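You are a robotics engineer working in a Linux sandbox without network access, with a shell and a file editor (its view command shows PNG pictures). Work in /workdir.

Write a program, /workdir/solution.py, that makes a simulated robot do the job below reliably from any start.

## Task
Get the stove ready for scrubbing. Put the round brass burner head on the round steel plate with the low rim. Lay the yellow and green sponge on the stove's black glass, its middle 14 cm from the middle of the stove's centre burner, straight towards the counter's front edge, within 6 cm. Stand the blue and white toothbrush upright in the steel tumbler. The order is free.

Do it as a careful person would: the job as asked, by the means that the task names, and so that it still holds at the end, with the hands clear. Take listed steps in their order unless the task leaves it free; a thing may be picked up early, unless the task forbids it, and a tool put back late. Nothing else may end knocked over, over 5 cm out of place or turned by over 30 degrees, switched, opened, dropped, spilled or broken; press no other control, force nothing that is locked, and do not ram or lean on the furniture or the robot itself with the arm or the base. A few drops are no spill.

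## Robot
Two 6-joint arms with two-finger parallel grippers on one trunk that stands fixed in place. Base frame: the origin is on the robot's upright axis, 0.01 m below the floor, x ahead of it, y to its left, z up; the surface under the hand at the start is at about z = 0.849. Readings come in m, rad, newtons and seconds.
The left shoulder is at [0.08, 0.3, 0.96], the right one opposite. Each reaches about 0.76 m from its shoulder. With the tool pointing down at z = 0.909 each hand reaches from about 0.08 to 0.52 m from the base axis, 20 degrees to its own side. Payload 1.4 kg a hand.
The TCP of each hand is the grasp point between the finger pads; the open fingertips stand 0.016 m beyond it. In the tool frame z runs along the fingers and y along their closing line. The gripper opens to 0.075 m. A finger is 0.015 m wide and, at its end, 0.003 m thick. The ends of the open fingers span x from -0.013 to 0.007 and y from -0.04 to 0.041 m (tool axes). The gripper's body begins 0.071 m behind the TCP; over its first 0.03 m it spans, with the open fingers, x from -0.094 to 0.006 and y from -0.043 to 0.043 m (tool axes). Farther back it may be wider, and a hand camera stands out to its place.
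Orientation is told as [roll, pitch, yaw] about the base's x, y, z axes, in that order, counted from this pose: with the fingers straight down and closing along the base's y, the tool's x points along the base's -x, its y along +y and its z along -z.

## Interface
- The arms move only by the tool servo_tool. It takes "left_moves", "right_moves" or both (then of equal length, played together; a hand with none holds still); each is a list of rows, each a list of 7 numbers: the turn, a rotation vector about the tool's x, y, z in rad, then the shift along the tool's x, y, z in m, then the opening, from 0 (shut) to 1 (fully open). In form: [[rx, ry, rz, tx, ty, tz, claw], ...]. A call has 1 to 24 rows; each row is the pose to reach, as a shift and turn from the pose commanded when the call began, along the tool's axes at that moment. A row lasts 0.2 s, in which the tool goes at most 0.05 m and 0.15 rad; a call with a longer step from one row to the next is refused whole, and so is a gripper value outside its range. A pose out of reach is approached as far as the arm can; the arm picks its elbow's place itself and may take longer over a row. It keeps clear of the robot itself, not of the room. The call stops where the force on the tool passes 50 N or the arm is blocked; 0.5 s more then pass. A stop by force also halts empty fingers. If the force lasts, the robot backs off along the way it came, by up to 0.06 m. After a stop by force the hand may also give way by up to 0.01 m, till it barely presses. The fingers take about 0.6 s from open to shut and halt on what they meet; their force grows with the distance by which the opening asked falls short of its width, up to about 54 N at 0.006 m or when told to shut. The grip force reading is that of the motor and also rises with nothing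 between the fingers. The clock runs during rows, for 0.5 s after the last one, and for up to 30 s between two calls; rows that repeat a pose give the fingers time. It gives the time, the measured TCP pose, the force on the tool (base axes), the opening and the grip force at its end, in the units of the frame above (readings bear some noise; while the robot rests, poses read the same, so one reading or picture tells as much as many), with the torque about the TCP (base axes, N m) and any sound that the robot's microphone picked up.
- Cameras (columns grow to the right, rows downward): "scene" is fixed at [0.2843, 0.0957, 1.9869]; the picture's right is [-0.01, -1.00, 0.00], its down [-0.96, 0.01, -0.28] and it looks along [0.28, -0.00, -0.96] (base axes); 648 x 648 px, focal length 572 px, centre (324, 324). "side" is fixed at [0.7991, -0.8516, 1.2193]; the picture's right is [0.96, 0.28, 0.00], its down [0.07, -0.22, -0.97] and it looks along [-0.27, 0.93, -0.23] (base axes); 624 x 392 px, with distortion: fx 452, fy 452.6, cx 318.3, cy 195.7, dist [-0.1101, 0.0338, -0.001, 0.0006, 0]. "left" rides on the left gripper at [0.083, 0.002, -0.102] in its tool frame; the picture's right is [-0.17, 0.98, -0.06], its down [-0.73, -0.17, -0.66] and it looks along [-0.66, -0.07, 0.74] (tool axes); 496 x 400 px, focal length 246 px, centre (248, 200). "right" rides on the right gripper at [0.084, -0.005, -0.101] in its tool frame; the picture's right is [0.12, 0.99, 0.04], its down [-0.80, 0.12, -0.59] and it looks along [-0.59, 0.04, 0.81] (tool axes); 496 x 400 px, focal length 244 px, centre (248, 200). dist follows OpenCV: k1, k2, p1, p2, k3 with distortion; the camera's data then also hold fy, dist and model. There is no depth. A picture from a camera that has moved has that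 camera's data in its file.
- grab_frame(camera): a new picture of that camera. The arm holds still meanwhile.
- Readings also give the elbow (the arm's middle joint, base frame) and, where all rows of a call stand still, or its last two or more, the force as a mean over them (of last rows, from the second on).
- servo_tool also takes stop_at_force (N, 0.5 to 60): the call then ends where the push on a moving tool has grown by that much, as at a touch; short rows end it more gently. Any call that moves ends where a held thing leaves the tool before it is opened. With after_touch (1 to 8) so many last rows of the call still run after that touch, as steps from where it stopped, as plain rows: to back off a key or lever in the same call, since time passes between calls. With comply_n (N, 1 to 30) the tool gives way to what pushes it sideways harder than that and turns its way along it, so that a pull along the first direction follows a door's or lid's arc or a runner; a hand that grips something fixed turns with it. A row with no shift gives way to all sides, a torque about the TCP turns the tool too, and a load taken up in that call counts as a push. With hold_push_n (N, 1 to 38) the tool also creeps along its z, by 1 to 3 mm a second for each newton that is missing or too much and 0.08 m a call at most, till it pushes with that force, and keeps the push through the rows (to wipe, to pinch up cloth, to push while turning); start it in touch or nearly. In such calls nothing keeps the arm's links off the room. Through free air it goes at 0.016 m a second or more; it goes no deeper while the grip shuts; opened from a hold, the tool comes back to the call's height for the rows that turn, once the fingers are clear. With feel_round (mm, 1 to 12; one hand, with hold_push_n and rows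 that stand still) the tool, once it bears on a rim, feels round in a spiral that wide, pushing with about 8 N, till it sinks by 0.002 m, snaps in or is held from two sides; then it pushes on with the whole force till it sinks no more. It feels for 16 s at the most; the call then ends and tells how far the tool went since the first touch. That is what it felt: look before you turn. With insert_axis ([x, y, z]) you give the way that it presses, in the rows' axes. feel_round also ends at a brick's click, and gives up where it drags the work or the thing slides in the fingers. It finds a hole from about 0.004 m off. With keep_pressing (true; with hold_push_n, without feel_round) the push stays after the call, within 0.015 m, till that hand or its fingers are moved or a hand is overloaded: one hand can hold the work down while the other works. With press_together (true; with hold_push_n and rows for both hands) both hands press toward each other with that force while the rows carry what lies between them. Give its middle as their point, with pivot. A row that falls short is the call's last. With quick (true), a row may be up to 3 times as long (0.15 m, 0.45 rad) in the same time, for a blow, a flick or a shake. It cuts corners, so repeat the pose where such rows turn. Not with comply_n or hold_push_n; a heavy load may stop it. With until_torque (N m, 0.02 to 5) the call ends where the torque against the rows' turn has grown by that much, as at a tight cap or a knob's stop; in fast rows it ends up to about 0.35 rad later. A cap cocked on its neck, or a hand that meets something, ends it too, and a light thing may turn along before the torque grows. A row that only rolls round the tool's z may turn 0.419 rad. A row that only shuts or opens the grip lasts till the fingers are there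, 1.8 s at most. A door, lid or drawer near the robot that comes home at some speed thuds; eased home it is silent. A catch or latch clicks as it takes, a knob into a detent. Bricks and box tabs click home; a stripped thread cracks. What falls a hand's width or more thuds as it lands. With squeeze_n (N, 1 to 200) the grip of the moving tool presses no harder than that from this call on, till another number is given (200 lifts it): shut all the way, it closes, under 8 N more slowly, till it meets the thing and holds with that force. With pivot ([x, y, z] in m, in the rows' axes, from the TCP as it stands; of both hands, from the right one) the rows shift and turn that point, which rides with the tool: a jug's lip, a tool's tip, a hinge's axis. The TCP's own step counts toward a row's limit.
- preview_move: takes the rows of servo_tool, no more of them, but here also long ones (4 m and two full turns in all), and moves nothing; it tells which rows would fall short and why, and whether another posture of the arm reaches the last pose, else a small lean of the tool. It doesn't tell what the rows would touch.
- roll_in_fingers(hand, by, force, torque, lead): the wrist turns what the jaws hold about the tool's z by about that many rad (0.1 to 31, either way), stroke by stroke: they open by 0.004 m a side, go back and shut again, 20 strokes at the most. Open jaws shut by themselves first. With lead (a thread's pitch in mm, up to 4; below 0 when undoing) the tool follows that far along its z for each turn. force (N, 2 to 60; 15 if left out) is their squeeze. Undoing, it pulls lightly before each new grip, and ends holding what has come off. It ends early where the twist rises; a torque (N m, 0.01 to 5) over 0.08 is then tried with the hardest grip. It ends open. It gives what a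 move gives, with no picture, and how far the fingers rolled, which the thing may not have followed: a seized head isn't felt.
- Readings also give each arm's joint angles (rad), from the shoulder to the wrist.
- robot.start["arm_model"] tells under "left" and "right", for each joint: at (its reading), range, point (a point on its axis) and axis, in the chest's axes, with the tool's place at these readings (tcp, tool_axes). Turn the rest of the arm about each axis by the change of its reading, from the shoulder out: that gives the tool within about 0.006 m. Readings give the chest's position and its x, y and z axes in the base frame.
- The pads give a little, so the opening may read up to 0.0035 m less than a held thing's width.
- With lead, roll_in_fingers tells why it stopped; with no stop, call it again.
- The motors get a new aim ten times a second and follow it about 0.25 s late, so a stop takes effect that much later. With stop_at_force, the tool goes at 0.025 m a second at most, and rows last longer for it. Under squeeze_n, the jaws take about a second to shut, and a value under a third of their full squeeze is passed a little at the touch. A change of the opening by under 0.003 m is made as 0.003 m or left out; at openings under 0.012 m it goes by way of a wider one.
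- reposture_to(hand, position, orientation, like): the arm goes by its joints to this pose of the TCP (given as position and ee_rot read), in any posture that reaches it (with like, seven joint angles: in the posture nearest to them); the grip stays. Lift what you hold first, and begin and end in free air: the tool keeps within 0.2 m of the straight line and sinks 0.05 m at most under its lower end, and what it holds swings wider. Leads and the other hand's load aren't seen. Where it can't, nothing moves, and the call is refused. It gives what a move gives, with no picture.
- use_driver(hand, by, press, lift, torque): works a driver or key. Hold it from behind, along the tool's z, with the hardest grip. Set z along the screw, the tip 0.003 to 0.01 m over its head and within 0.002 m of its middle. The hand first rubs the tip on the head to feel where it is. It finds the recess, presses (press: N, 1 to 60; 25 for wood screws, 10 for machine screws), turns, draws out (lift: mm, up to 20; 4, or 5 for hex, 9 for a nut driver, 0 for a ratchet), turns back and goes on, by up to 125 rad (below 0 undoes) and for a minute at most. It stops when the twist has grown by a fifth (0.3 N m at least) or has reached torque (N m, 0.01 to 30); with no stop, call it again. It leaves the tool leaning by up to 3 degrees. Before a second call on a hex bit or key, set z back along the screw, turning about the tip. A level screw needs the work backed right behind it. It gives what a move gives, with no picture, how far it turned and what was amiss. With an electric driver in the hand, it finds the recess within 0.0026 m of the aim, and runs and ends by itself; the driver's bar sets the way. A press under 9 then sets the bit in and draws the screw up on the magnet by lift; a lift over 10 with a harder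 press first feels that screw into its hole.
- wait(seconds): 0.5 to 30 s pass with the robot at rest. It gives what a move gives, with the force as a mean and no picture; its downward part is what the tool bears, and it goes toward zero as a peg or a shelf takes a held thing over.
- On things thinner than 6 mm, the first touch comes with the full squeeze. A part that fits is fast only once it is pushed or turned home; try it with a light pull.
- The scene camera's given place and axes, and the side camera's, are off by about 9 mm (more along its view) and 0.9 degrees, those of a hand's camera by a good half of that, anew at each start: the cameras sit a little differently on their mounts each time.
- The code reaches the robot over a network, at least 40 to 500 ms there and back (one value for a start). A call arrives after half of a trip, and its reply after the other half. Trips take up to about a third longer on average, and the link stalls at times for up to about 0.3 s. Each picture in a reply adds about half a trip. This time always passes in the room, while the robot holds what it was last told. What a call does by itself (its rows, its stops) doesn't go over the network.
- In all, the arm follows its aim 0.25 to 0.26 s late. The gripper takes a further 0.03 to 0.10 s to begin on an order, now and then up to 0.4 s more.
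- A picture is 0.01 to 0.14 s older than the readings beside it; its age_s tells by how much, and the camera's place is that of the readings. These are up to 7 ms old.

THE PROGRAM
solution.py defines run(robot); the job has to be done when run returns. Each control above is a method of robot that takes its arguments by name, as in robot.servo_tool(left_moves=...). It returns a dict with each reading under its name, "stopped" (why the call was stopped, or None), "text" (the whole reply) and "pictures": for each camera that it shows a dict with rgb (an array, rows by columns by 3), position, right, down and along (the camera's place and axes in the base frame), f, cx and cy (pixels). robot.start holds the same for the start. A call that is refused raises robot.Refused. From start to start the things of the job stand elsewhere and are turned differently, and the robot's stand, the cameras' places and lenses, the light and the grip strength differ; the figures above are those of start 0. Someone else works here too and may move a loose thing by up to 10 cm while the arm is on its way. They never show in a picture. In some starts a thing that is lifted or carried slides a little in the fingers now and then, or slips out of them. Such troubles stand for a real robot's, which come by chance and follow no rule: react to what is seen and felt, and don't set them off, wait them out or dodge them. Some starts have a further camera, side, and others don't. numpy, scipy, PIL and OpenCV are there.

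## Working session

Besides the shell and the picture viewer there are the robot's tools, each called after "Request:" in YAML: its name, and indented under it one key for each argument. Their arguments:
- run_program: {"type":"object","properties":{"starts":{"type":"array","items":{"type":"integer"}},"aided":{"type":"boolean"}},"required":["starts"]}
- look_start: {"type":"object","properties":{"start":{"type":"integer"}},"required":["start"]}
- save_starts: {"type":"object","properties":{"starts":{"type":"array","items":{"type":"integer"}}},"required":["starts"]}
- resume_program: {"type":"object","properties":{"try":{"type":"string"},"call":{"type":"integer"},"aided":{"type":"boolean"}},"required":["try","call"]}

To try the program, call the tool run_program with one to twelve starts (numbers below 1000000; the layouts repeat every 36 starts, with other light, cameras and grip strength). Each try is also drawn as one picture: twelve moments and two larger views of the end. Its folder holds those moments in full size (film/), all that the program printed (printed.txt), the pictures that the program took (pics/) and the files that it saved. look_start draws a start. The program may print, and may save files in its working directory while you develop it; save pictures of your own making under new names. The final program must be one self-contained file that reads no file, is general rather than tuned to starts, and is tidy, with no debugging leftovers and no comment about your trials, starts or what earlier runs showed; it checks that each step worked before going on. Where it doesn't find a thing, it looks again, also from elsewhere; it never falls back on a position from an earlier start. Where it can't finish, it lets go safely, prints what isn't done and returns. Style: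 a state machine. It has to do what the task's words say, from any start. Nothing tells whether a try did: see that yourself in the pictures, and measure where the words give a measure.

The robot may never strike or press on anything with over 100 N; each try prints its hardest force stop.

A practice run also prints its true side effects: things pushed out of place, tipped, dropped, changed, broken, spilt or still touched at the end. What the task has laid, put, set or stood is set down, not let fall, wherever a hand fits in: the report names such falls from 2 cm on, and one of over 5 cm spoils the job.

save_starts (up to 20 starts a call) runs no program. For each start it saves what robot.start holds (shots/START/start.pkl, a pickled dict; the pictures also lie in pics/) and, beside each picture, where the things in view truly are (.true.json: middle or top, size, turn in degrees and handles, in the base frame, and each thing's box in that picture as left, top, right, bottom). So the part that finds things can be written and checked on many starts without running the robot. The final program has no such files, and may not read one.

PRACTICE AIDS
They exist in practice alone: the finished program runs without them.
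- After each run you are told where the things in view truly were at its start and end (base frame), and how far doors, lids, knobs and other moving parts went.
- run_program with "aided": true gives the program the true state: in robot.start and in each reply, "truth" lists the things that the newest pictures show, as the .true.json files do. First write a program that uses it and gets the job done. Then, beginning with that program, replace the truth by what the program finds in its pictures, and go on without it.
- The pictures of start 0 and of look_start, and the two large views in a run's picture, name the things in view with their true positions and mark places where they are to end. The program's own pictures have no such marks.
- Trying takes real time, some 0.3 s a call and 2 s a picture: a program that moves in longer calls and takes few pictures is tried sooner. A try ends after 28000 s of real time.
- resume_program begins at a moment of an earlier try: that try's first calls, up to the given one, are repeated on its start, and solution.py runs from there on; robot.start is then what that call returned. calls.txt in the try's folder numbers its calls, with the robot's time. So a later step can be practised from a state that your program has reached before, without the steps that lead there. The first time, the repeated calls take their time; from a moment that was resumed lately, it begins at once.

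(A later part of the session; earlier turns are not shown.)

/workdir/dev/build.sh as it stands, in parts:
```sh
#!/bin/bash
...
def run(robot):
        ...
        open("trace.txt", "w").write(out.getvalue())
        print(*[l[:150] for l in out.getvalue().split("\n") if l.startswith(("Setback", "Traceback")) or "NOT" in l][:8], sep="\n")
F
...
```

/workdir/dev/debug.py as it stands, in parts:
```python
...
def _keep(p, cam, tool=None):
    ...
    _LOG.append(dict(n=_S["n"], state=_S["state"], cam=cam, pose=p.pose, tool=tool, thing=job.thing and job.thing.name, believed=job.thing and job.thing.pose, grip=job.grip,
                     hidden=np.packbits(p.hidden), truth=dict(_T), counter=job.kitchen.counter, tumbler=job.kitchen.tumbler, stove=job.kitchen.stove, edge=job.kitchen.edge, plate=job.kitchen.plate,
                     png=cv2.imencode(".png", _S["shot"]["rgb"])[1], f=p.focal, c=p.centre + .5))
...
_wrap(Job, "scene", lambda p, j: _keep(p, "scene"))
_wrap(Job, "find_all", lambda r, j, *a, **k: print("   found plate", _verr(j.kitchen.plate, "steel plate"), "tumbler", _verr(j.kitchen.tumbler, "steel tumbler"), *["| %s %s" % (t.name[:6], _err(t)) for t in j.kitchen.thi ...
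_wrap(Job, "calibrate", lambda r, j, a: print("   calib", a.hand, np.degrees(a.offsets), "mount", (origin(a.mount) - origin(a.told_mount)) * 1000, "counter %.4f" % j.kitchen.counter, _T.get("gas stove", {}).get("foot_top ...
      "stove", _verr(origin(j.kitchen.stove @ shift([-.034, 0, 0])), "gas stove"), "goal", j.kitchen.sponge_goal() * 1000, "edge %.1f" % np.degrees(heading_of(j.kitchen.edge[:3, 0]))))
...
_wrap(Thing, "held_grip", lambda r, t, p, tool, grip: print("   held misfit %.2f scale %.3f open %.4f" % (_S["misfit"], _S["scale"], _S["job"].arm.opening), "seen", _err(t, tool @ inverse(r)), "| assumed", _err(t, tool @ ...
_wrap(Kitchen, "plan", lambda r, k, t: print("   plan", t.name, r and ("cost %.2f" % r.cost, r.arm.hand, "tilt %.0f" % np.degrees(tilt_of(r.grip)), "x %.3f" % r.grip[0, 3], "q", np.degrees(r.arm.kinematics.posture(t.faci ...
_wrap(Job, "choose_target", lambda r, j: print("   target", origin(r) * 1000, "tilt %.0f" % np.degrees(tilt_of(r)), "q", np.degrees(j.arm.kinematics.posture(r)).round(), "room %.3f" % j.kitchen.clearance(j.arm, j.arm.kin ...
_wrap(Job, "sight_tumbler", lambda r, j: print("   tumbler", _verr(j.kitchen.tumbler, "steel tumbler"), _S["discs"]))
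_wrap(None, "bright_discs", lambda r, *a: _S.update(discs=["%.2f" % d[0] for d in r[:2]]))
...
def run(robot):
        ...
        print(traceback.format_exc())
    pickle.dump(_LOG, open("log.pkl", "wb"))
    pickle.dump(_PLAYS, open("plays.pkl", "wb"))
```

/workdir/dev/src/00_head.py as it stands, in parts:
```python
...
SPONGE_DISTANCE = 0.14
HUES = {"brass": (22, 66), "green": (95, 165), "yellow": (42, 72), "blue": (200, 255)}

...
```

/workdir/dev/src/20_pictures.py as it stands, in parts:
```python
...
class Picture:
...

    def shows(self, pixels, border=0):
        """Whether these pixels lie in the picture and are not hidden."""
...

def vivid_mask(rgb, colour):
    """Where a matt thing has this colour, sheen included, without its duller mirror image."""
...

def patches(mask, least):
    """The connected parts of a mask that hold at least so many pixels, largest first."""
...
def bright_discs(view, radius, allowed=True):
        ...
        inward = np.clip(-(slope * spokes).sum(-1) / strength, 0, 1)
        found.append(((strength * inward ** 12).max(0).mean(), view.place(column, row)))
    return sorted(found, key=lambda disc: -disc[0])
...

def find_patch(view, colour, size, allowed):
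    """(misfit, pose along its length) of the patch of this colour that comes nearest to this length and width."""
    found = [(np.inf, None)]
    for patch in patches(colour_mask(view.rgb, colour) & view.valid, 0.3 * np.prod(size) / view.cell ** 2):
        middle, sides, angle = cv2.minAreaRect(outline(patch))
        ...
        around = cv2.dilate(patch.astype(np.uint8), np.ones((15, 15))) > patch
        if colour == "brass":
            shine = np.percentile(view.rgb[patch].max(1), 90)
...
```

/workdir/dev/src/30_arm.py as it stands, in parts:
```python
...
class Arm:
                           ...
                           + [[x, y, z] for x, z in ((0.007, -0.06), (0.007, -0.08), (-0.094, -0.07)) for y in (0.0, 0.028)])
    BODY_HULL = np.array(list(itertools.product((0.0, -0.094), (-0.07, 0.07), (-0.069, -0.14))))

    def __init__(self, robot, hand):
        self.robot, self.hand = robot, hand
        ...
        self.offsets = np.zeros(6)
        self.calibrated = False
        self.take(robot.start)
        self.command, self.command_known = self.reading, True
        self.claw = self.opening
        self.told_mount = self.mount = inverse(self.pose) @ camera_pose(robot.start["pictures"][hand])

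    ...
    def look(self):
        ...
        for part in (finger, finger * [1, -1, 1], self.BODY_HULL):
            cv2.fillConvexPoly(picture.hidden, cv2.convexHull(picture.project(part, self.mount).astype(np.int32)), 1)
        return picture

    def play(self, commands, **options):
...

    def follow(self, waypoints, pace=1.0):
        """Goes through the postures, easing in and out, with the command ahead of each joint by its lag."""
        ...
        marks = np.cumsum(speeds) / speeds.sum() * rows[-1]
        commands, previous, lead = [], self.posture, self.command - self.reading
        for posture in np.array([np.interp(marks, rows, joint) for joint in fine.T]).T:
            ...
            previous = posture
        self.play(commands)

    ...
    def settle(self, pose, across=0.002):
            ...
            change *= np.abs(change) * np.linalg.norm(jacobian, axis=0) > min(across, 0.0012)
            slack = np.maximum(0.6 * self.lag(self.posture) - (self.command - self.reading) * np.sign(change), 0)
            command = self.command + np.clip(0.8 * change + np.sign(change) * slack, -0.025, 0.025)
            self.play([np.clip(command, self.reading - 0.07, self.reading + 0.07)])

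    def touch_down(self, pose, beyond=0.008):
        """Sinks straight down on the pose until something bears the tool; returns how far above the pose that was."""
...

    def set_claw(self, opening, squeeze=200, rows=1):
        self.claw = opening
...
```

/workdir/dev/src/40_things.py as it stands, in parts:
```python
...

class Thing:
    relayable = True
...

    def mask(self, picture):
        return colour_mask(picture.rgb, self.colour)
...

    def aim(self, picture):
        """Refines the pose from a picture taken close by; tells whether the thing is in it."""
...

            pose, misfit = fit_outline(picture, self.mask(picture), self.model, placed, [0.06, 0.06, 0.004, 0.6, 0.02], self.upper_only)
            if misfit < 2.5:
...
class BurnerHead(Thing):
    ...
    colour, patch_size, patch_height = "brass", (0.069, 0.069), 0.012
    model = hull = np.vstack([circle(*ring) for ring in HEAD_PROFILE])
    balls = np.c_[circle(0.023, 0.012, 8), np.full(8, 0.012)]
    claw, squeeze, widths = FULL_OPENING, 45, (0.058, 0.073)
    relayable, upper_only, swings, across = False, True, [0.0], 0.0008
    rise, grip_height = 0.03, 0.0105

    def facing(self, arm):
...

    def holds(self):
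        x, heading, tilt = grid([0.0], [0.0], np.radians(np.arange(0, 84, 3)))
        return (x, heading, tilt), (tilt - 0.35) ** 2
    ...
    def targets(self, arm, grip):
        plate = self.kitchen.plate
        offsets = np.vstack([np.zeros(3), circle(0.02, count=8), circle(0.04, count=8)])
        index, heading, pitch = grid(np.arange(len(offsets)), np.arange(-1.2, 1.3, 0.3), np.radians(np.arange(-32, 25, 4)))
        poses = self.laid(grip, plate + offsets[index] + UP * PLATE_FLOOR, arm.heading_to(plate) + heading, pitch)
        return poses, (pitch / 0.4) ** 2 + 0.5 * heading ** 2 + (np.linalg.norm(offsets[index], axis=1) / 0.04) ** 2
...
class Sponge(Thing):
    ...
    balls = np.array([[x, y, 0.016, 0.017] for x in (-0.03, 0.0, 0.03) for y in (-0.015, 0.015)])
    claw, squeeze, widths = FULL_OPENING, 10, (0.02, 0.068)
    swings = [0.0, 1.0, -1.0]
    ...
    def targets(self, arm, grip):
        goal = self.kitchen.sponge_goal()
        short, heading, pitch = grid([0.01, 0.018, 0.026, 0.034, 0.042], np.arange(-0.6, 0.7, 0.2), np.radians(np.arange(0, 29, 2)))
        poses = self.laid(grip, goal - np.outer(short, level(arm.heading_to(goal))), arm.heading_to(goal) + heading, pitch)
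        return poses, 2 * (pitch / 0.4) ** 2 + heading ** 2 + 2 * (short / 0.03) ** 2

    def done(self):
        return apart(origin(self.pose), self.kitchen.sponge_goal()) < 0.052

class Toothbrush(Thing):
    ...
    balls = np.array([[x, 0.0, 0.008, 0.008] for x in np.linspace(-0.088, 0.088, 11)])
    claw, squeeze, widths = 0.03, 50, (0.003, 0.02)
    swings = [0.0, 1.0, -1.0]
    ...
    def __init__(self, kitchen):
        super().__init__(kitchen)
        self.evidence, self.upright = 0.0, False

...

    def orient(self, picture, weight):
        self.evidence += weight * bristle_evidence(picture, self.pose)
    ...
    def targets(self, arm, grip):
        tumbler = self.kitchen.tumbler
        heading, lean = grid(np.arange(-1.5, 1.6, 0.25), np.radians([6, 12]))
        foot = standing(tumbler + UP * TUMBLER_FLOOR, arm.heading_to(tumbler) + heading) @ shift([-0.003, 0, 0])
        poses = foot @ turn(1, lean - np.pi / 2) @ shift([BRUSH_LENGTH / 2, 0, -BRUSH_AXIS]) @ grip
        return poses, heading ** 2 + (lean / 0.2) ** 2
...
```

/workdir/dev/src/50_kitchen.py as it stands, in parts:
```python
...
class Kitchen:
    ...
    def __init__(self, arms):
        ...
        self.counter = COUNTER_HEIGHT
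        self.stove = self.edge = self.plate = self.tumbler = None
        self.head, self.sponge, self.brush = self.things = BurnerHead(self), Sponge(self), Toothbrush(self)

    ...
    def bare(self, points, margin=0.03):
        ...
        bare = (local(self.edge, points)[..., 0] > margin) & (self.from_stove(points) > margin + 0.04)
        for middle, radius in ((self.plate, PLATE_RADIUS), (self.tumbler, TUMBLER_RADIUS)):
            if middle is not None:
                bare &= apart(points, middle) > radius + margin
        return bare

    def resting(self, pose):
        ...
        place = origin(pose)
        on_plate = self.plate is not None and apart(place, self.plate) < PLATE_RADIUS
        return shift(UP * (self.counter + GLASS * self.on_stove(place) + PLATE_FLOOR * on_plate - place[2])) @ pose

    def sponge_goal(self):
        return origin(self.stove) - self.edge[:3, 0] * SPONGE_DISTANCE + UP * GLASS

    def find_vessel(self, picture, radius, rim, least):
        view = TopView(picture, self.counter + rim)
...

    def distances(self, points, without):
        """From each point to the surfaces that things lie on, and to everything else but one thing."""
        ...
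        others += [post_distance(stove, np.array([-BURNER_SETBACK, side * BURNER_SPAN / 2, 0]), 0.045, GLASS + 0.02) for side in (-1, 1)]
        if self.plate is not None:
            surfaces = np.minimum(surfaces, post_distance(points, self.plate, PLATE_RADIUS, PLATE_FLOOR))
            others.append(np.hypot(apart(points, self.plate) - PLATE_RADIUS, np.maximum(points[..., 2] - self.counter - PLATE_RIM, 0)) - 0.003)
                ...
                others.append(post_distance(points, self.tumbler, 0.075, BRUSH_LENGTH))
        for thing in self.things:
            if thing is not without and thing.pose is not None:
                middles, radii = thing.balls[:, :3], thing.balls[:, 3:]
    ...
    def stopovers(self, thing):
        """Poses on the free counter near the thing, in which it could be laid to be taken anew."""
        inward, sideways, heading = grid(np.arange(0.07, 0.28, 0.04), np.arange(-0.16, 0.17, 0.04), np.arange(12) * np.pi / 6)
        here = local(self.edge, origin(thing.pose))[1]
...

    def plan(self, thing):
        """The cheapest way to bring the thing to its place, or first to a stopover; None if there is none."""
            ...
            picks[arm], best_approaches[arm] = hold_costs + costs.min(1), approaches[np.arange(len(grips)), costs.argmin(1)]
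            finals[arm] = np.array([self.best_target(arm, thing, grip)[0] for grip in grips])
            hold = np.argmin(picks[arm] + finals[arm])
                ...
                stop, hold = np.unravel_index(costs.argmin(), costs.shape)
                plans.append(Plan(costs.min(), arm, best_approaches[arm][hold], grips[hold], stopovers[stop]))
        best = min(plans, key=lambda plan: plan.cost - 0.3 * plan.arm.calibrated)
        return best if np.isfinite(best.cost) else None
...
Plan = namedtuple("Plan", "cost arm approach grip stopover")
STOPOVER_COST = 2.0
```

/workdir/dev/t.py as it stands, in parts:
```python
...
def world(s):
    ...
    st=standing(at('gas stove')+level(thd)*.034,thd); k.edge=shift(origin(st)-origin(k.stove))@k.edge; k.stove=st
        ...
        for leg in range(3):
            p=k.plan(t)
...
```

View /workdir/dev/m1.png

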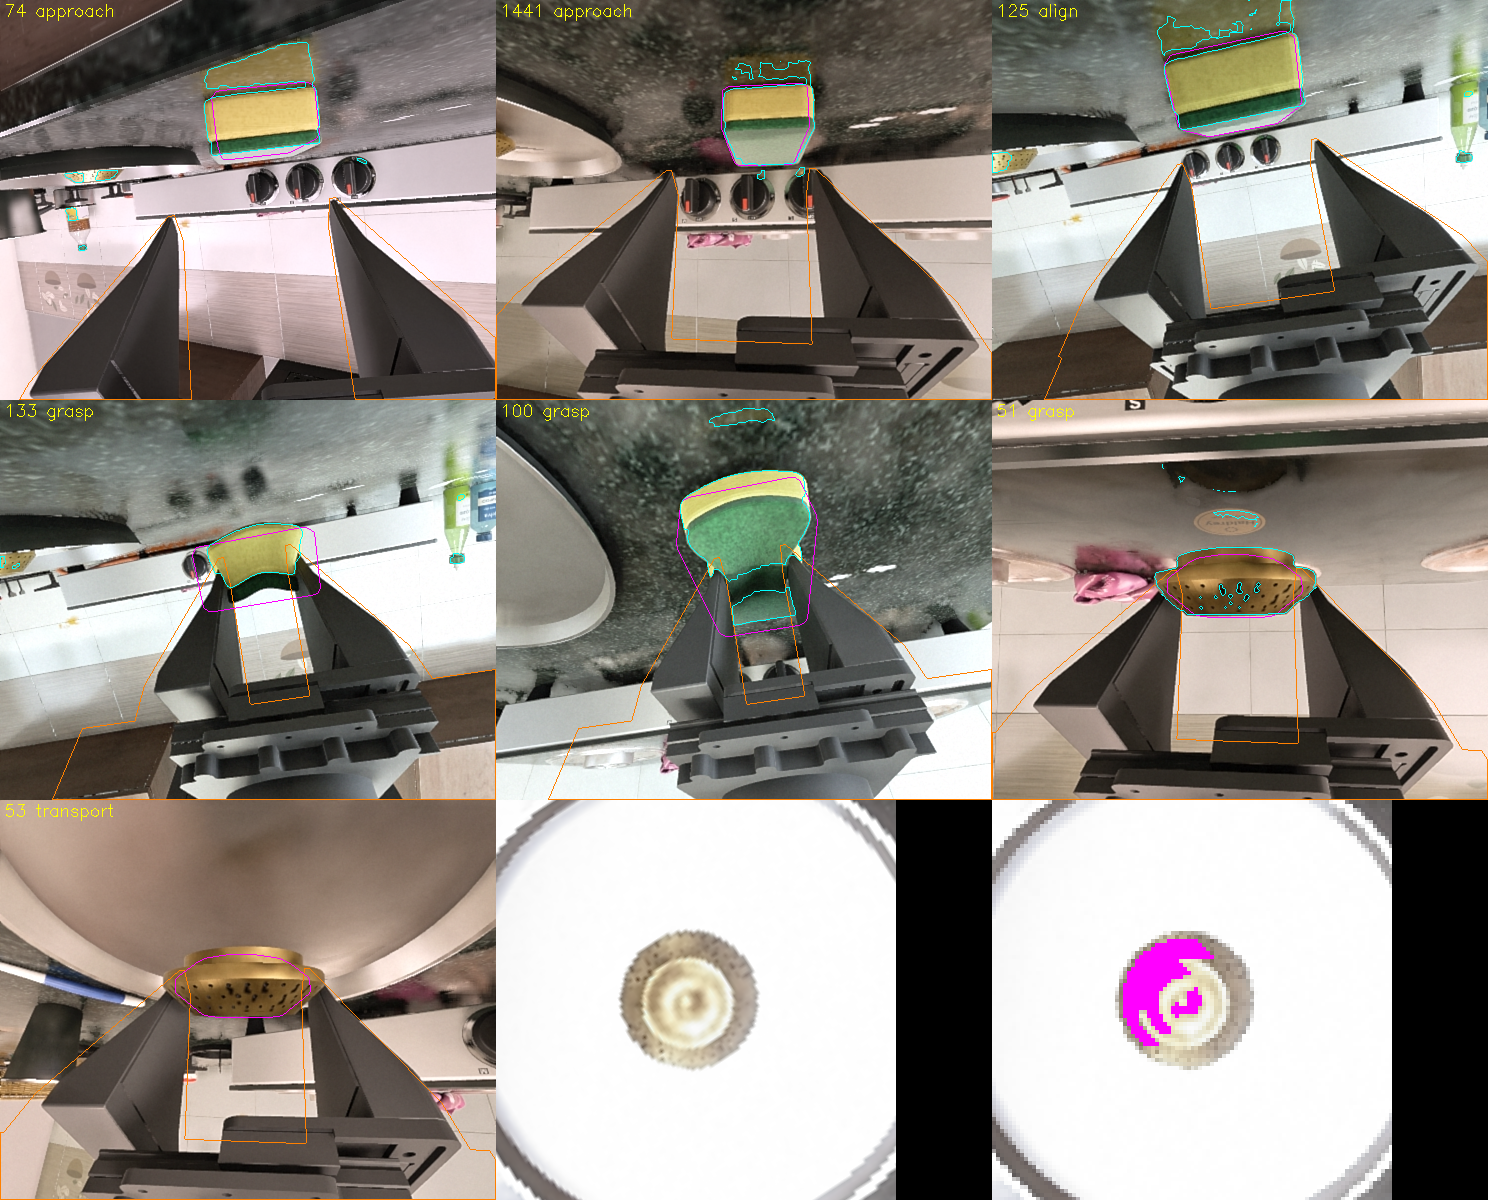

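```bash
cd /workdir/dev; python3 - <<'E'
from ed import *
# ---- pictures
between(P,'def vivid_mask(','def patches(','''def vivid_mask(rgb, colour, share):
    """Where a matt thing has this colour, sheen included, and at least this share of the strongest tint near by."""
    hsv = cv2.cvtColor(cv2.GaussianBlur(rgb, (0, 0), 0.8), cv2.COLOR_RGB2HSV)
    tint = hsv[..., 1] * hsv[..., 2] * colour_mask(rgb, colour, 0.06, 20)
    strongest = cv2.dilate(cv2.erode(tint, np.ones((5, 5))), np.ones((151, 151)))
    return (tint > np.maximum(share * strongest, 14)) & (strongest > 22)


''')
sub(P,'''        found.append(((strength * inward ** 12).max(0).mean(), view.place(column, row)))''','''        in_view = cv2.remap(np.float32(view.valid), ring, None, cv2.INTER_NEAREST).mean()
        found.append(((strength * inward ** 12).max(0).mean() / max(in_view, 0.55), view.place(column, row)))''')
sub(P,'''def find_patch(view, colour, size, allowed):
    """(misfit, pose along its length) of the patch of this colour that comes nearest to this length and width."""
    found = [(np.inf, None)]
    for patch in patches(colour_mask(view.rgb, colour) & view.valid,''','''def find_patch(view, mask, size, allowed, shiny_disc=False):
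    """(misfit, pose along its length) of the patch of the mask that comes nearest to this length and width."""
    found = [(np.inf, None)]
    for patch in patches(mask & view.valid,''')
sub(P,'if colour == "brass":','if shiny_disc:')
sub(P,'''    def shows(self''','''    def hide(self, points, pose=None):
        """Marks the pixels that a convex body with these corners covers."""
        cv2.fillConvexPoly(self.hidden, cv2.convexHull(self.project(points, pose).astype(np.int32)), 1)

    def shows(self''')
sub(H,'"green": (95, 165), "yellow": (42, 72)','"green": (72, 165), "yellow": (40, 72)')
between(H,'PLATE_RADIUS,','HEAD_PROFILE','')
# ---- arm
sub(A,'''            cv2.fillConvexPoly(picture.hidden, cv2.convexHull(picture.project(part, self.mount).astype(np.int32)), 1)
        return picture
''','''            picture.hide(part, self.mount)
        return picture

    def hide_in(self, picture):
        """Marks what the arm hides in a picture from above."""
        *joints, hub, _ = self.kinematics.chain(self.posture)
        for a, b in zip(joints, joints[1:] + [origin(hub)]):
            picture.hide(np.vstack([a + circle(0.06), b + circle(0.06)]))
        for middle, radius in zip(*self.balls(self.posture, self.opening)):
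            picture.hide(middle + circle(radius + 0.006))
''')
sub(A,'''        self.calibrated = False
''','''        self.calibrated = False
        self.counter, self.scene_fix = COUNTER_HEIGHT, np.eye(4)
''')
sub(A,'''        self.claw = self.opening
''','''        self.claw, self.load = self.opening, 0.0
''')
sub(A,'''    def __init__(self, robot, hand):''','''    STIFFNESS = np.array([80.0, 80.0, 80.0, 10.0, 10.0, 10.0])

    def __init__(self, robot, hand):''')
sub(A,'''-0.14))))

    STIFF''','''-0.14))))
    STIFF''')
sub(A,'''    def follow(self''','''    def sag(self, posture):
        """By how much the load in the hand pulls each joint off its command."""
        rises = self.kinematics.pose(posture + 1e-4 * np.eye(6))[:, 2, 3] - self.kinematics.pose(posture)[2, 3]
        return -self.load * rises / 1e-4 / self.STIFFNESS

    def follow(self''')
between(A,'        commands, previous, lead =','        self.play(commands)','''        commands, previous, lead = [], self.posture, self.command - self.reading + self.sag(self.posture)
        for posture in np.array([np.interp(marks, rows, joint) for joint in fine.T]).T:
            change, lag = posture - previous, self.lag(posture)
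            held = np.clip(lead, -lag, lag)
            wanted = held + (lag * np.sign(change) - held) * np.minimum(np.abs(change) / 0.008, 1)
            lead = lead + np.clip(wanted - lead, -0.012, 0.012)
            commands.append(posture - self.offsets + lead - self.sag(posture))
            previous = posture
''')
sub(A,'''            slack = np.maximum(0.6 * self.lag(self.posture) - (self.command - self.reading) * np.sign(change), 0)
''','''            lead = self.command - self.reading + self.sag(self.posture)
            slack = np.maximum(0.6 * self.lag(self.posture) - lead * np.sign(change), 0)
''')
between(A,'    def touch_down(','    def set_claw(','''    def touch_down(self, pose, early, beyond, firmness=0.0055):
        """Sinks straight down on the pose until the tool stops following; returns how far above the pose that was.

        The touch is expected between early above the pose and beyond below it. Firmness is the way that the command
        goes on after the touch.
        """
        def above(height, drift=0.0):
            return self.kinematics.posture(shift(UP * height + drift) @ pose)

        self.follow([above(self.pose[2, 3] - pose[2, 3] - 0.014)], 0.3)
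        height, missed = self.pose[2, 3] - pose[2, 3], 0.0
        while height > -beyond and missed < (firmness if height < early else 0.012):
            step = np.clip(height - early, 0.004, 0.004 if missed else 0.01)
            drift = np.clip(0.5 * (origin(pose) - origin(self.pose)) * [1, 1, 0], -0.002, 0.002) * (missed == 0)
            self.play([self.command + above(height - step, drift) - above(height)])
            sunk, height = height - (self.pose[2, 3] - pose[2, 3]), self.pose[2, 3] - pose[2, 3]
            missed = 0.0 if sunk > 0.6 * step else missed + step - sunk
        return height

''')
# ---- things
between(T,'class Thing:','    def aim(self','''class Vessel:
    """A round steel vessel on the counter. Its place is the middle of its foot."""

    def __init__(self, kitchen, radius, rim, floor, least_score):
        self.kitchen, self.radius, self.rim, self.floor, self.least_score = kitchen, radius, rim, floor, least_score
        self.place = self.place_from_above = None
        self.sighted = False

    def spot(self, picture, near=None, cell=0.002):
        """Its place in this picture, anywhere on the counter or near a point, or None."""
        view = TopView(picture, self.kitchen.counter + self.rim, near, 0.85 if near is None else self.radius + 0.14, cell)
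        allowed = self.kitchen.beside_stove(view.points) & (near is None or apart(view.points, near) < 0.125)
        for score, middle in bright_discs(view, self.radius, allowed):
            stained = colour_mask(view.rgb, "brass", 0.3)[apart(view.points, middle) < self.radius].mean() > 0.5
            if score > self.least_score and not stained:
                return middle - UP * self.rim
        return None

    def find(self, picture):
        self.place = self.place_from_above = self.spot(picture)
        self.sighted = False

    def sight(self, picture):
        """Refines the place from a picture taken close by; tells whether the vessel is in it."""
        place = self.spot(picture, self.place, 0.0012)
        self.sighted = place is not None
        self.place = place if self.sighted else self.place
        return self.sighted

    def follow(self, scene):
        """Tells whether the scene picture shows that the vessel has been moved, and takes its new place."""
        place = None if self.place is None else self.spot(scene, self.place_from_above)
        moved = place is not None and apart(place, self.place_from_above) > 0.008
        if moved:
            self.place, self.place_from_above, self.sighted = place, place, False
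        return moved

    def holds(self, point, margin=0.0):
        return self.place is not None and apart(point, self.place) < self.radius - margin


class Thing:
    relayable = True
    upper_only = shiny_disc = False
    vessel = None
    across, tips_above, weight = 0.002, 0.0, 0.0
    rise = lift = 0.04

    def __init__(self, kitchen):
        self.kitchen, self.pose, self.last_place = kitchen, None, None

    def mask(self, rgb):
        return colour_mask(rgb, self.colour)

    def rough_masks(self, view):
        """(doubt, mask) for the ways in which the thing can look from afar."""
        return [(0.0, colour_mask(view.rgb, self.colour))]

    def spot(self, picture):
        """Seeks the thing in the whole picture, on the counter and on the stove; returns its pose or None."""
        kitchen, found = self.kitchen, []
        for floor, allowed in ((0.0, kitchen.beside_stove), (GLASS, kitchen.on_stove)):
            view = TopView(picture, kitchen.counter + floor + self.patch_height)
            for doubt, mask in self.rough_masks(view):
                misfit, pose = find_patch(view, mask, self.patch_size, allowed, self.shiny_disc)
                found.append((misfit + doubt, pose))
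        misfit, pose = min(found, key=lambda each: each[0])
        return kitchen.resting(pose) if misfit < 0.5 else None

    def find(self, picture):
        self.pose = self.spot(picture)

    def seen(self):
        return self.pose is not None

''')
sub(T,'self.mask(picture)','self.mask(picture.rgb)',9)
sub(T,'''    relayable, upper_only, swings, across = False, True, [0.0], 0.0008
    rise, grip_height = 0.03, 0.0105
''','''    relayable, upper_only, shiny_disc, swings, across = False, True, True, [0.0], 0.0008
    rise, grip_height, weight = 0.03, 0.0105, 1.3

    def __init__(self, kitchen):
        super().__init__(kitchen)
        self.vessel = kitchen.plate

    def rough_masks(self, view):
        return [(doubt, colour_mask(view.rgb, "brass", saturation))
                for doubt, saturation in ((0.0, 0.22), (0.1, 0.32), (0.15, 0.13), (0.25, 0.06))]
''')
sub(T,"plate = self.kitchen.plate\n        offsets","plate = self.vessel.place\n        offsets")
sub(T,"UP * PLATE_FLOOR","UP * self.vessel.floor")
sub(T,'''        plate = self.kitchen.plate
        return plate is not None and apart(origin(self.pose), plate) < PLATE_RADIUS - 0.05''','''        return self.seen() and self.vessel.holds(origin(self.pose), 0.048)''')
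between(T,'    def mask(self, picture):','    def holds(self):\n        back','''    def mask(self, rgb):
        return vivid_mask(rgb, "green", 0.35) | vivid_mask(rgb, "yellow", 0.6)

    def rough_masks(self, view):
        head = self.kitchen.head
        free = apart(view.points, origin(head.pose)) > 0.045 if head.seen() else True
        return [(0.0, colour_mask(view.rgb, "green")), (0.1, vivid_mask(view.rgb, "green", 0.5)),
                (0.25, colour_mask(view.rgb, "yellow", 0.3, 110) & free)]

''')
sub(T,"FULL_OPENING, 10, (0.02, 0.068)","FULL_OPENING, 6, (0.015, 0.068)")
sub(T,"grid([0.01, 0.018, 0.026, 0.034, 0.042],","grid([0.02, 0.026, 0.032, 0.038],")
sub(T,"2 * (pitch / 0.4) ** 2 + heading ** 2 + 2 * (short / 0.03) ** 2","1.5 * (pitch / 0.4) ** 2 + heading ** 2 + ((short - 0.018) / 0.014) ** 2")
sub(T,"return apart(origin(self.pose), self.kitchen.sponge_goal()) < 0.052","return self.seen() and apart(origin(self.pose), self.kitchen.sponge_goal()) < 0.052")
sub(T,"0.03, 50, (0.003, 0.02)","0.03, 40, (0.0025, 0.02)")
between(T,'        self.evidence, self.upright = 0.0, False','    def orient(','''        self.vessel, self.evidence, self.upright = kitchen.tumbler, 0.0, False

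    def mask(self, rgb):
        return vivid_mask(rgb, "blue", 0.3)

    def find(self, picture):
        """The brush lies somewhere, or else it stands upright if its blue handle shows in the tumbler's mouth."""
        tumbler, inside = self.vessel, 0.0
        if tumbler.place is not None:
            view = TopView(picture, self.kitchen.counter + tumbler.rim, tumbler.place, tumbler.radius, 0.001)
            inside = (colour_mask(view.rgb, "blue") & view.valid & tumbler.holds(view.points, 0.003)).sum()
            picture.hide(tumbler.place + circle(tumbler.radius + 0.004, tumbler.rim))
        self.pose, self.evidence = self.spot(picture), 0.0
        self.upright = self.pose is None and inside > 40
        if self.pose is not None:
            self.pose = self.pose @ shift([-BLUE_MIDDLE, 0, 0])
            self.orient(picture, 0.5)

    def seen(self):
        return self.upright or self.pose is not None

    def handle_shows(self, picture, pose):
        """Whether the blue handle of the brush in this pose is in plain view."""
        x, y = np.meshgrid(np.linspace(-0.065, -0.02, 16), np.linspace(-0.015, 0.015, 11))
        rgb, valid = picture.sample(carry(pose, np.stack([x, y, np.full_like(x, BRUSH_AXIS)], -1)))
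        return (colour_mask(rgb, "blue", 0.3) & valid).any(0).mean() > 0.4

''')
between(T,'        tumbler = self.kitchen.tumbler\n','        poses = foot','''        tumbler = self.vessel
        heading, lean = grid(np.arange(-1.5, 1.6, 0.25), np.radians([6, 12]))
        foot = standing(tumbler.place + UP * tumbler.floor, arm.heading_to(tumbler.place) + heading)
        foot = foot @ shift(np.outer(0.02 - tumbler.rim * np.tan(lean), [1, 0, 0]))
''')
# ---- kitchen
sub(K,'''        self.stove = self.edge = self.plate = self.tumbler = None
''','''        self.stove = self.edge = None
        self.plate = Vessel(self, radius=0.125, rim=0.026, floor=0.003, least_score=0.45)
        self.tumbler = Vessel(self, radius=0.037, rim=0.092, floor=0.004, least_score=0.6)
        self.vessels = self.plate, self.tumbler
''')
between(K,'        for middle, radius in ((self.plate','        return bare','''        for vessel in self.vessels:
            bare &= np.logical_not(vessel.holds(points, -margin))
''')
between(K,'        on_plate = self.plate is not None','    def sponge_goal','''        floor = self.counter + GLASS * self.on_stove(place) + self.plate.floor * self.plate.holds(place)
        return shift(UP * (floor - place[2])) @ pose

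''')
between(K,'    def find_vessel(','    def distances(','')
between(K,'        if self.plate is not None:\n            surfaces','        for thing in self.things:\n            if thing is not without','''        plate, tumbler = self.vessels
        if plate.place is not None:
            surfaces = np.minimum(surfaces, post_distance(points, plate.place, plate.radius, plate.floor))
            over_rim = np.maximum(points[..., 2] - self.counter - plate.rim, 0)
            others.append(np.hypot(apart(points, plate.place) - plate.radius, over_rim) - 0.003)
        if tumbler.place is not None:
            others.append(post_distance(points, tumbler.place, tumbler.radius + 0.002, tumbler.rim))
            if self.brush.pose is None and without is not self.brush:
                others.append(post_distance(points, tumbler.place, 0.075, BRUSH_LENGTH))
''')
sub(K,"np.arange(0.07, 0.28, 0.04)","np.arange(0.08, 0.21, 0.04)")
sub(K,"[self.best_target(arm, thing, grip)[0] for grip in grips])","""[self.best_target(arm, thing, grip)[0] if thing.relayable or pick < picks[arm].min() + 2 else np.inf
                                    for grip, pick in zip(grips, picks[arm])])""")
sub(K,"grips[hold], stopovers[stop]))","grips[hold], stopovers[stop] @ grips[hold]))")
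sub(K,"def plan(self, thing):","def plan(self, thing, favoured):")
sub(K,"plan.cost - 0.3 * plan.arm.calibrated","plan.cost - 0.5 * (plan.arm is favoured)")
sub(K,"STOPOVER_COST = 2.0","STOPOVER_COST = 3.0")
sub('t.py','k.plan(t)','k.plan(t,None)'); sub('t.py','t.pose=p.stopover;','t.pose=p.stopover@inverse(p.grip);'); sub('t.py','k.plate,k.tumbler=','k.plate.place,k.tumbler.place=')
E
cat > src/60_job.py <<'E'


# The job

class Job:
    """The state machine. Each state is a method that returns the next state; a Setback leads to recover."""

    TRIES, SETBACKS, STEPS = 12, 8, 400

    def __init__(self, robot):
        self.robot = robot
        self.arms = [Arm(robot, "left"), Arm(robot, "right")]
        self.kitchen = Kitchen(self.arms)
        self.thing = self.plan = self.arm = self.grip = self.taken_at = self.target = None
        self.tries, self.setbacks, self.given_up = Counter(), Counter(), set()

    def run(self):
        state = self.raise_hands
        for _ in range(self.STEPS):
            try:
                state = state()
            except (Setback, self.robot.Refused) as setback:
                print("Setback:", setback)
                self.setbacks[self.thing] += 1
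                state = self.recover if self.setbacks[self.thing] < self.SETBACKS + 4 else None
            if state is None:
                break
        self.let_go()
        self.report()

    # States

    def raise_hands(self):
        """Both hands go straight up, leaning no more than the wrists need."""
        for arm in self.arms:
            heading, start, waypoints = arm.posture[0], arm.pose, []
            leaned = turn(2, heading) @ turn(1, -np.arange(0, 1.3, 0.02)) @ turn(2, -heading) @ shift(-origin(start)) @ start
            for height in np.linspace(start[2, 3], max(start[2, 3], COUNTER_HEIGHT + 0.22), 7)[1:]:
                postures = arm.kinematics.posture(shift([*origin(start)[:2], height]) @ leaned)
                waypoints.append(postures[np.argmax((postures[:, 3] < 1.45) & (postures[:, 2] > 0.6))])
            arm.follow(waypoints)
            arm.command_known = False
            arm.restate_command()
        return self.map_room

    def map_room(self):
        for swing in (0.0, 0.0, 0.6, 1.2):
            if swing:
                for arm in self.arms:
                    arm.follow([arm.kinematics.posture(self.rest_pose(arm, swing))])
            if self.find_fixtures(self.scene()):
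                return self.survey
        print("The stove or the counter's edge is not to be seen.")
        return None

    def survey(self):
        """With the arms out of the way, finds everything anew from above."""
        for arm in self.arms:
            self.park(arm)
        picture = self.scene()
        for each in (*self.kitchen.vessels, *self.kitchen.things):
            each.find(picture)
        return self.decide

    def decide(self):
        for self.thing in self.kitchen.things:
            if self.tries[self.thing] >= self.TRIES or self.setbacks[self.thing] >= self.SETBACKS:
                self.given_up.add(self.thing)
            if self.thing not in self.given_up and not self.thing.done():
                return self.search if self.missing() else self.choose
        return None

    def search(self):
        """Looks again for what is missing: from above, then by hand where it was last and along the counter."""
        kitchen, thing = self.kitchen, self.thing
        self.find_missing(self.scene())
        spots = carry(kitchen.edge, np.array([[x, y, 0.0] for y in np.arange(-0.8, 0.5, 0.16) for x in (0.12, 0.32)]))
        views = [(arm, spot) for arm in self.arms for spot in spots if apart(spot, arm.kinematics.base) < 0.7]
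        if thing.last_place is not None:
            views.insert(0, (self.nearest_arm(thing.last_place), thing.last_place))
        for arm, spot in views:
            if not self.missing():
                return self.decide
            self.take_arm(arm)
            pose = kitchen.viewpoint(arm, origin(kitchen.resting(shift(spot))), pointing(arm.heading_to(spot), 0.1), 0.3)
            if pose is not None:
                self.go(arm, pose)
                self.find_missing(arm.look())
        if self.missing():
            print(f"The {thing.name} or its place is not to be found.")
            self.given_up.add(thing)
        return self.decide

    def choose(self):
        """Plans with which arm and grip the thing is taken, and whether it needs a stopover."""
        self.tries[self.thing] += 1
        self.thing.last_place = origin(self.thing.pose)
        self.plan = self.kitchen.plan(self.thing, self.arm)
        arm = self.plan.arm if self.plan else self.nearest_arm(origin(self.thing.pose))
        if arm is not self.arm:
            self.take_arm(arm)
            return self.survey
        if self.plan is None:
            raise Setback(f"no grip brings the {self.thing.name} to its place")
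        return self.approach

    def approach(self):
        """Takes a close look; if things aren't where they were thought to be, the plan is made again."""
        arm, thing = self.arm, self.thing
        believed = thing.facing(arm)
        arm.set_claw(FULL_OPENING)
        self.sight_tumbler()
        middle = carry(thing.pose, thing.model).mean(0)
        for tool, distance in ((believed @ self.plan.approach, 0.19), (pointing(arm.heading_to(middle), 0.1), 0.26)):
            if thing.aim(self.view(middle, tool, distance)):
                change = inverse(believed) @ thing.facing(arm)
                changed = np.linalg.norm(origin(change)) > 0.014 or np.linalg.norm(rotation_of(change)) > 0.12
                return self.choose if self.vessels_moved() or changed else self.align
        raise Setback(f"the {thing.name} is not where it was seen")

    def align(self):
        """Hovers over the thing until the picture shows it squarely under the fingers."""
        arm, thing = self.arm, self.thing
        arm.set_claw(thing.claw)
        self.go(arm, self.hover(), thing)
        for _ in range(6):
            believed = self.hover()
            arm.settle(believed, thing.across)
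            if not thing.aim(arm.look()):
                raise Setback(f"the {thing.name} is gone from under the hand")
            if np.linalg.norm(origin(believed) - origin(self.hover())) > 0.018:
                return self.choose
            miss = inverse(arm.pose) @ self.hover()
            if abs(miss[1, 3]) < 1.5 * thing.across and np.linalg.norm(origin(miss)) < 0.007 and np.linalg.norm(rotation_of(miss)) < 0.06:
                return self.grasp
        raise Setback(f"the hand doesn't come to rest over the {thing.name}")

    def grasp(self):
        arm, thing = self.arm, self.thing
        wanted = thing.facing(arm) @ self.plan.approach
        if arm.touch_down(wanted, 0.009, -0.002 if thing.tips_above else 0.012, 0.008) > 0.009:
            raise Setback(f"the fingers don't get down beside the {thing.name}")
        self.taken_at = arm.pose
        arm.set_claw(0.0, thing.squeeze, rows=3)
        if not thing.widths[0] < arm.opening < thing.widths[1]:
            arm.set_claw(thing.claw)
            raise Setback(f"the fingers missed the {thing.name}")
        off = inverse(wanted) @ shift(UP * (wanted[2, 3] - arm.pose[2, 3])) @ arm.pose
        self.grip = self.plan.grip @ motion(rotation_of(off) * [0, 1, 0], origin(off) * [1, 0, 1])
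        arm.load = thing.weight
        self.rise(arm, thing.rise, 0.3)
        self.check_hold()
        return self.transport

    def transport(self):
        """Carries the thing over its place, and on if that has been moved meanwhile."""
        arm, thing = self.arm, self.thing
        if self.plan.stopover is None:
            self.sight_tumbler()
        self.go(arm, self.over_target(), thing)
        if self.check_hold() or self.vessels_moved():
            self.tries[thing] += 1
            if self.tries[thing] > self.TRIES + 2:
                raise Setback(f"the {thing.name} doesn't come to rest over its place")
            return self.transport
        return self.set_down

    def set_down(self):
        arm, thing = self.arm, self.thing
        inserting = thing is self.kitchen.brush and self.plan.stopover is None
        arm.settle(self.over_target(), 0.003)
        if arm.touch_down(self.target, 0.016, 0.016) > 0.03:
            raise Setback(f"the {thing.name} meets something on its way down")
        if inserting and thing.handle_shows(arm.look(), arm.pose @ inverse(self.grip)):
            self.rise(arm, thing.lift, 0.5)
            raise Setback("the toothbrush has gone down beside the tumbler")
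        thing.pose, thing.last_place = None, origin(arm.pose @ inverse(self.grip))
        self.grip, arm.load = None, 0.0
        arm.set_claw(thing.claw, rows=3)
        if inserting:
            self.back_away(arm)
        else:
            self.rise(arm, thing.rise + 0.015, 0.4)
        return self.survey

    def recover(self):
        """Gets the hand into free air. A thing that it still holds goes on to its place, or at last back."""
        if self.kitchen.stove is None:
            return self.raise_hands
        arm = self.arm
        if self.grip is not None:
            arm.play([arm.command] * 6)
            if arm.opening < self.thing.widths[0]:
                self.thing.last_place = origin(arm.pose)
                self.grip, arm.load = None, 0.0
        if arm is not None:
            self.rise(arm, 0.04, 0.5)
        for each in self.arms:
            each.restate_command()
        if self.grip is None:
            return self.survey
        self.vessels_moved()
        self.kitchen.tumbler.sighted = False
        if self.setbacks[self.thing] % 3 == 0 or self.setbacks[self.thing] >= self.SETBACKS:
            self.plan = self.plan._replace(stopover=self.taken_at)
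        return self.transport

    def let_go(self):
        """Sets down what is still held, right where it is, and takes the hands away."""
        try:
            if self.grip is not None:
                self.arm.touch_down(self.arm.pose, 0.0, self.arm.pose[2, 3] - self.kitchen.counter)
                self.grip, self.arm.load = None, 0.0
                self.arm.set_claw(self.thing.claw, rows=3)
                self.rise(self.arm, 0.05, 0.4)
            for arm in self.arms if self.kitchen.stove is not None else []:
                self.park(arm)
        except (Setback, self.robot.Refused) as setback:
            print("The hands are not clear:", setback)

    def report(self):
        for thing in self.kitchen.things:
            print(f"The {thing.name} is {'' if thing.done() else 'NOT '}{thing.place}.")

    # Seeing

    def scene(self):
        shot = self.robot.grab_frame(camera="scene")["pictures"]["scene"]
        picture = Picture(shot, camera_pose(shot) @ (self.arm or self.arms[0]).scene_fix)
        for arm in self.arms:
            arm.hide_in(picture)
        return picture

    def find_fixtures(self, picture):
        stove = find_stove(picture, self.kitchen.counter)
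        edge = None if stove is None else find_counter_edge(picture, stove)
        if edge is not None:
            self.kitchen.stove, self.kitchen.edge = stove, edge
        return edge is not None

    def missing(self):
        thing = self.thing
        return [thing.vessel] * (thing.vessel is not None and thing.vessel.place is None) + [thing] * (not thing.seen())

    def find_missing(self, picture):
        for each in self.missing():
            each.find(picture)

    def vessels_moved(self):
        picture = self.scene()
        return any([vessel.follow(picture) for vessel in self.kitchen.vessels])

    def view(self, point, tool, distance):
        pose = self.kitchen.viewpoint(self.arm, point, tool, distance)
        if pose is None:
            raise Setback(f"the {self.arm.hand} hand can't get a view")
        self.go(self.arm, pose)
        return self.arm.look()

    def sight_tumbler(self):
        tumbler = self.kitchen.tumbler
        if self.thing.vessel is not tumbler or tumbler.sighted:
            return
        for swing, distance in ((0.0, 0.22), (0.5, 0.27)):
            tool = pointing(self.arm.heading_to(tumbler.place) + swing, 0.2)
            if tumbler.sight(self.view(tumbler.place + UP * tumbler.rim, tool, distance)):
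                return
        raise Setback("the tumbler is not where it was seen")

    def check_hold(self):
        """Makes sure that the thing is still held; tells whether it has shifted in the fingers."""
        if self.arm.opening < self.thing.widths[0]:
            raise Setback(f"the {self.thing.name} slipped out")
        self.thing.held_grip(self.arm.look(), self.arm.pose, self.grip)
        return False

    def take_arm(self, arm):
        """From here on this arm works, and places count as it reads them."""
        if arm is self.arm:
            return
        for each in self.arms:
            self.park(each)
        before, self.arm = self.arm, arm
        scene = self.scene()
        if not arm.calibrated:
            try:
                self.calibrate(arm, scene)
            except Setback:
                self.arm = before
                raise
        self.kitchen.counter = arm.counter
        self.find_fixtures(scene)

    def calibrate(self, arm, scene):
        """Finds the arm's joint offsets, its camera's mount and the counter's height, and ties the scene picture in."""
        kitchen, kinematics = self.kitchen, arm.kinematics
        arm.set_claw(FULL_OPENING)
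        inward = heading_of(kitchen.edge[:3, 0])
        for swing, tilt in ((0.0, 1.0), (0.3, 0.9), (-0.3, 1.1)):
            self.go(arm, shift(kinematics.base + level(inward + swing) * 0.4 + UP * 0.16) @ pointing(inward + swing, tilt))
            picture = arm.look()
            tips = find_fingertips(picture, picture.project(FINGERTIPS, arm.mount))
            if tips is not None:
                break
        pictures, readings = [], []
        for pose in self.calibration_poses(arm):
            self.go(arm, pose)
            pictures.append(arm.look())
            readings.append(arm.reading)
        matches = speckle_matches(pictures, kitchen.counter, kitchen.bare)
        if tips is None or len(matches) < 5:
            raise Setback(f"the {arm.hand} camera shows too little to be calibrated")
        readings = np.array(readings)

        def misfits(p):
            tools, mount = kinematics.pose(readings + p[:6]), arm.told_mount @ motion(p[6:9], p[9:12])
            cameras = tools @ mount
            rows = [(picture.project(picture.on_plane(a, COUNTER_HEIGHT + p[12], cameras[i]), cameras[j]) - b) / 4 for i, j, a, b in matches]
            rows.append((picture.project(FINGERTIPS, mount) - tips) / 0.5)
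            rows.append((origin(tools) - origin(kinematics.pose(readings))).mean(0) / 0.003)
            return np.concatenate([row.ravel() for row in rows])

        fit = robust_fit(misfits, [0.03] * 6 + [0.007] * 3 + [0.004] * 3 + [0.02])
        arm.offsets, arm.mount, arm.calibrated = fit[:6], arm.told_mount @ motion(fit[6:9], fit[9:12]), True
        arm.counter = COUNTER_HEIGHT + fit[12]
        for picture, reading in zip(pictures, readings):
            picture.pose = kinematics.pose(reading + arm.offsets) @ arm.mount
        ties = speckle_ties(scene, pictures, arm.counter, kitchen.bare)
        if ties:
            points, pixels = map(np.array, zip(*ties))
            fit = robust_fit(lambda p: (scene.project(points, scene.pose @ motion(p[:3], p[3:])) - pixels).ravel() / 4, [0.012] * 3 + [0.008, 0.008, 0.015])
            arm.scene_fix = motion(fit[:3], fit[3:])
            scene.pose = scene.pose @ arm.scene_fix

    def calibration_poses(self, arm):
        """Shifted, rolled and tilted views of the widest bare part of the counter in easy reach."""
        kitchen, best = self.kitchen, (-np.inf, [])
        out, side, up, swing, tilt = np.array([[0.05, 0.0, 0.19, 0.0, 0.5], [0.0, 0.05, 0.16, 0.0, 0.2], [0.0, 0.02, 0.14, -0.7, 0.1], [0.0, 0.0, 0.11, 0.0, 0.05],
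                                               [0.0, -0.02, 0.14, 0.7, 0.1], [0.0, -0.05, 0.16, 0.0, 0.2], [-0.04, 0.0, 0.17, 0.0, 0.15]]).T
        for reach, heading in itertools.product((0.34, 0.38, 0.42, 0.45), heading_of(kitchen.edge[:3, 0]) + np.arange(-0.9, 1.0, 0.15)):
            spot = standing([*(arm.kinematics.base + level(heading) * reach)[:2], kitchen.counter], heading)
            poses = spot @ shift(np.c_[out, side, up]) @ pointing(swing, tilt)
            poses = poses[np.isfinite(kitchen.strain(arm, poses, FULL_OPENING, wanted=0.06))]
            seen = carry(spot, np.array([[x, y, 0.0] for x in np.linspace(-0.05, 0.15, 9) for y in np.linspace(-0.15, 0.15, 9)]))
            score = kitchen.bare(seen).mean() + 0.15 * len(poses) - 0.3 * apart(origin(spot), origin(kitchen.stove))
            best = max(best, (score, poses), key=lambda each: each[0])
        return best[1]

    # Moving

    def nearest_arm(self, point):
        return min(self.arms, key=lambda arm: apart(arm.kinematics.base, point) - 0.1 * (arm is self.arm))

    def go(self, arm, pose, thing=None):
        grip = self.grip if arm is self.arm else None
        arm.follow(self.kitchen.path(arm, pose, thing if grip is None else self.thing, grip), 1.0 if grip is None else 0.7)

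    def slide(self, arm, way, pace):
        """Straight along the way, drawing back as far as the reach demands."""
        back = np.outer(np.arange(0, 0.08, 0.004), -level(arm.posture[0]))
        waypoints = []
        for share in (0.25, 0.5, 0.75, 1.0):
            postures = arm.kinematics.posture(shift(back + way * share) @ arm.pose)
            readings = postures - arm.offsets
            waypoints += list(postures[((readings > Kinematics.LOW + [0.03, 0.03, 0.25, 0.03, 0.03, 0.03]) & (readings < Kinematics.HIGH - 0.03)).all(1)][:1])
        if waypoints:
            arm.follow(waypoints, pace)

    def rise(self, arm, height, pace):
        self.slide(arm, UP * height, pace)

    def back_away(self, arm):
        self.slide(arm, -0.1 * arm.pose[:3, 2] + UP * 0.02, 0.5)

    def rest_pose(self, arm, swing):
        heading = swing * np.sign(arm.kinematics.base[1])
        return shift(arm.kinematics.base + level(heading) * 0.27 + UP * 0.1) @ pointing(heading, 0.3)

    def park(self, arm):
        """Folds the arm and swings it to its own side until it is off the counter."""
        poses = [self.rest_pose(arm, swing) for swing in np.arange(-0.2, 1.5, 0.1)]
        pose = min(poses, key=lambda each: max(local(self.kitchen.edge, origin(each))[0], -0.18))
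        if np.linalg.norm(origin(pose) - origin(arm.pose)) > 0.04:
            self.go(arm, pose)

    def hover(self):
        return shift(UP * self.thing.rise) @ self.thing.facing(self.arm) @ self.plan.approach

    def over_target(self):
        """Chooses the tool's pose for setting the thing down; returns the pose above it."""
        if self.plan.stopover is not None:
            self.target = self.plan.stopover
            return shift(UP * self.thing.rise) @ self.target
        cost, self.target = self.kitchen.best_target(self.arm, self.thing, self.grip)
        if np.isinf(cost):
            raise Setback(f"the place of the {self.thing.name} can't be reached with this grip")
        return shift(UP * self.thing.lift) @ self.target


def run(robot):
    Job(robot).run()
E
python3 - <<'E'
from ed import *
s=open(D).read().split('\n'); out=[]
for l in s:
    if l.startswith('_wrap(Job, "find_all"'):
        l='''_found = lambda r, j, *a, **k: print("   found plate", _verr(j.kitchen.plate.place, "steel plate"), "tumbler", _verr(j.kitchen.tumbler.place, "steel tumbler"), *["| %s %s" % (t.name[:6], "DONE" * t.done() + _err(t)) for t in j.kitchen.things])
_wrap(Job, "survey", _found); _wrap(Job, "find_missing", _found)
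_wrap(None, "speckle_ties", lambda r, *a: _S.update(ties=len(r)))
_wrap(Vessel, "follow", lambda r, v, p: print("   follow %.3f" % v.radius, r, _S["discs"]))
_wrap(Vessel, "sight", lambda r, v, p: print("   sight", r, _verr(v.place, "steel tumbler"), _S["discs"]))
_wrap(Toothbrush, "handle_shows", lambda r, *a: print("   handle shows", r))'''.replace('"DONE" * t.done()','"DONE " * bool(t.done())')
    if l.startswith('_wrap(Job, "sight_tumbler"'): continue
    out.append(l)
s='\n'.join(out).replace('_wrap(Job, "calibrate", lambda r, j, a:','_wrap(Job, "take_arm", lambda r, j, a:').replace('len(j.ties)','_S.get("ties")').replace('lambda r, k, t: print("   plan"','lambda r, k, t, f: print("   plan"')
s=s.replace('tumbler=job.kitchen.tumbler,','tumbler=job.kitchen.tumbler.place,').replace('plate=job.kitchen.plate,','plate=job.kitchen.plate.place,')
s=s.replace('_wrap(Job, "choose_target", lambda r, j: print(','_wrap(Job, "over_target", lambda _, j: (r := j.target) is not None and _S["state"] == "transport" and print(')
s=s.replace('''    pickle.dump(_LOG''','''    k = job.kitchen
    if "gas stove" in _T and k.edge is not None:
        st = _T["gas stove"]; burner = np.array(st["centre"]) + level(np.radians(st["yaw"] + 90)) * .034; c = lambda n: np.array(_T[n]["centre"])
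        print("RESULT head %.0f z%.0f t%s | sponge %.0f b%.0f z%.0f | brush %.0f z%.0f t%s tumbler t%s" % (1000 * apart(c("small burner head"), c("steel plate")), 1000 * (c("small burner head") - c("steel plate"))[2], _T["small burner head"].get("tilt"),
              1000 * apart(c("sponge"), burner - k.edge[:3, 0] * .14), 1000 * apart(c("sponge"), burner), 1000 * (c("sponge")[2] - st["foot_top_z"][0]), 1000 * apart(c("old toothbrush"), c("steel tumbler")), 1000 * (c("old toothbrush")[2] - st["foot_top_z"][0]), _T["old toothbrush"].get("tilt"), _T["steel tumbler"].get("tilt")))
    pickle.dump(_LOG''',1)
open(D,'w').write(s)
sub('build.sh','("Setback", "Traceback")','("Setback", "Traceback", "RESULT", "   ~moved")')
sub('build.sh','][:8]','][-6:]')
E
./build.sh dev; rm -rf ../runs/007_start3/pics; df -h /workdir | tail -1
```

```text
/dev/vda        252G  2.2G   79G   3% /
```

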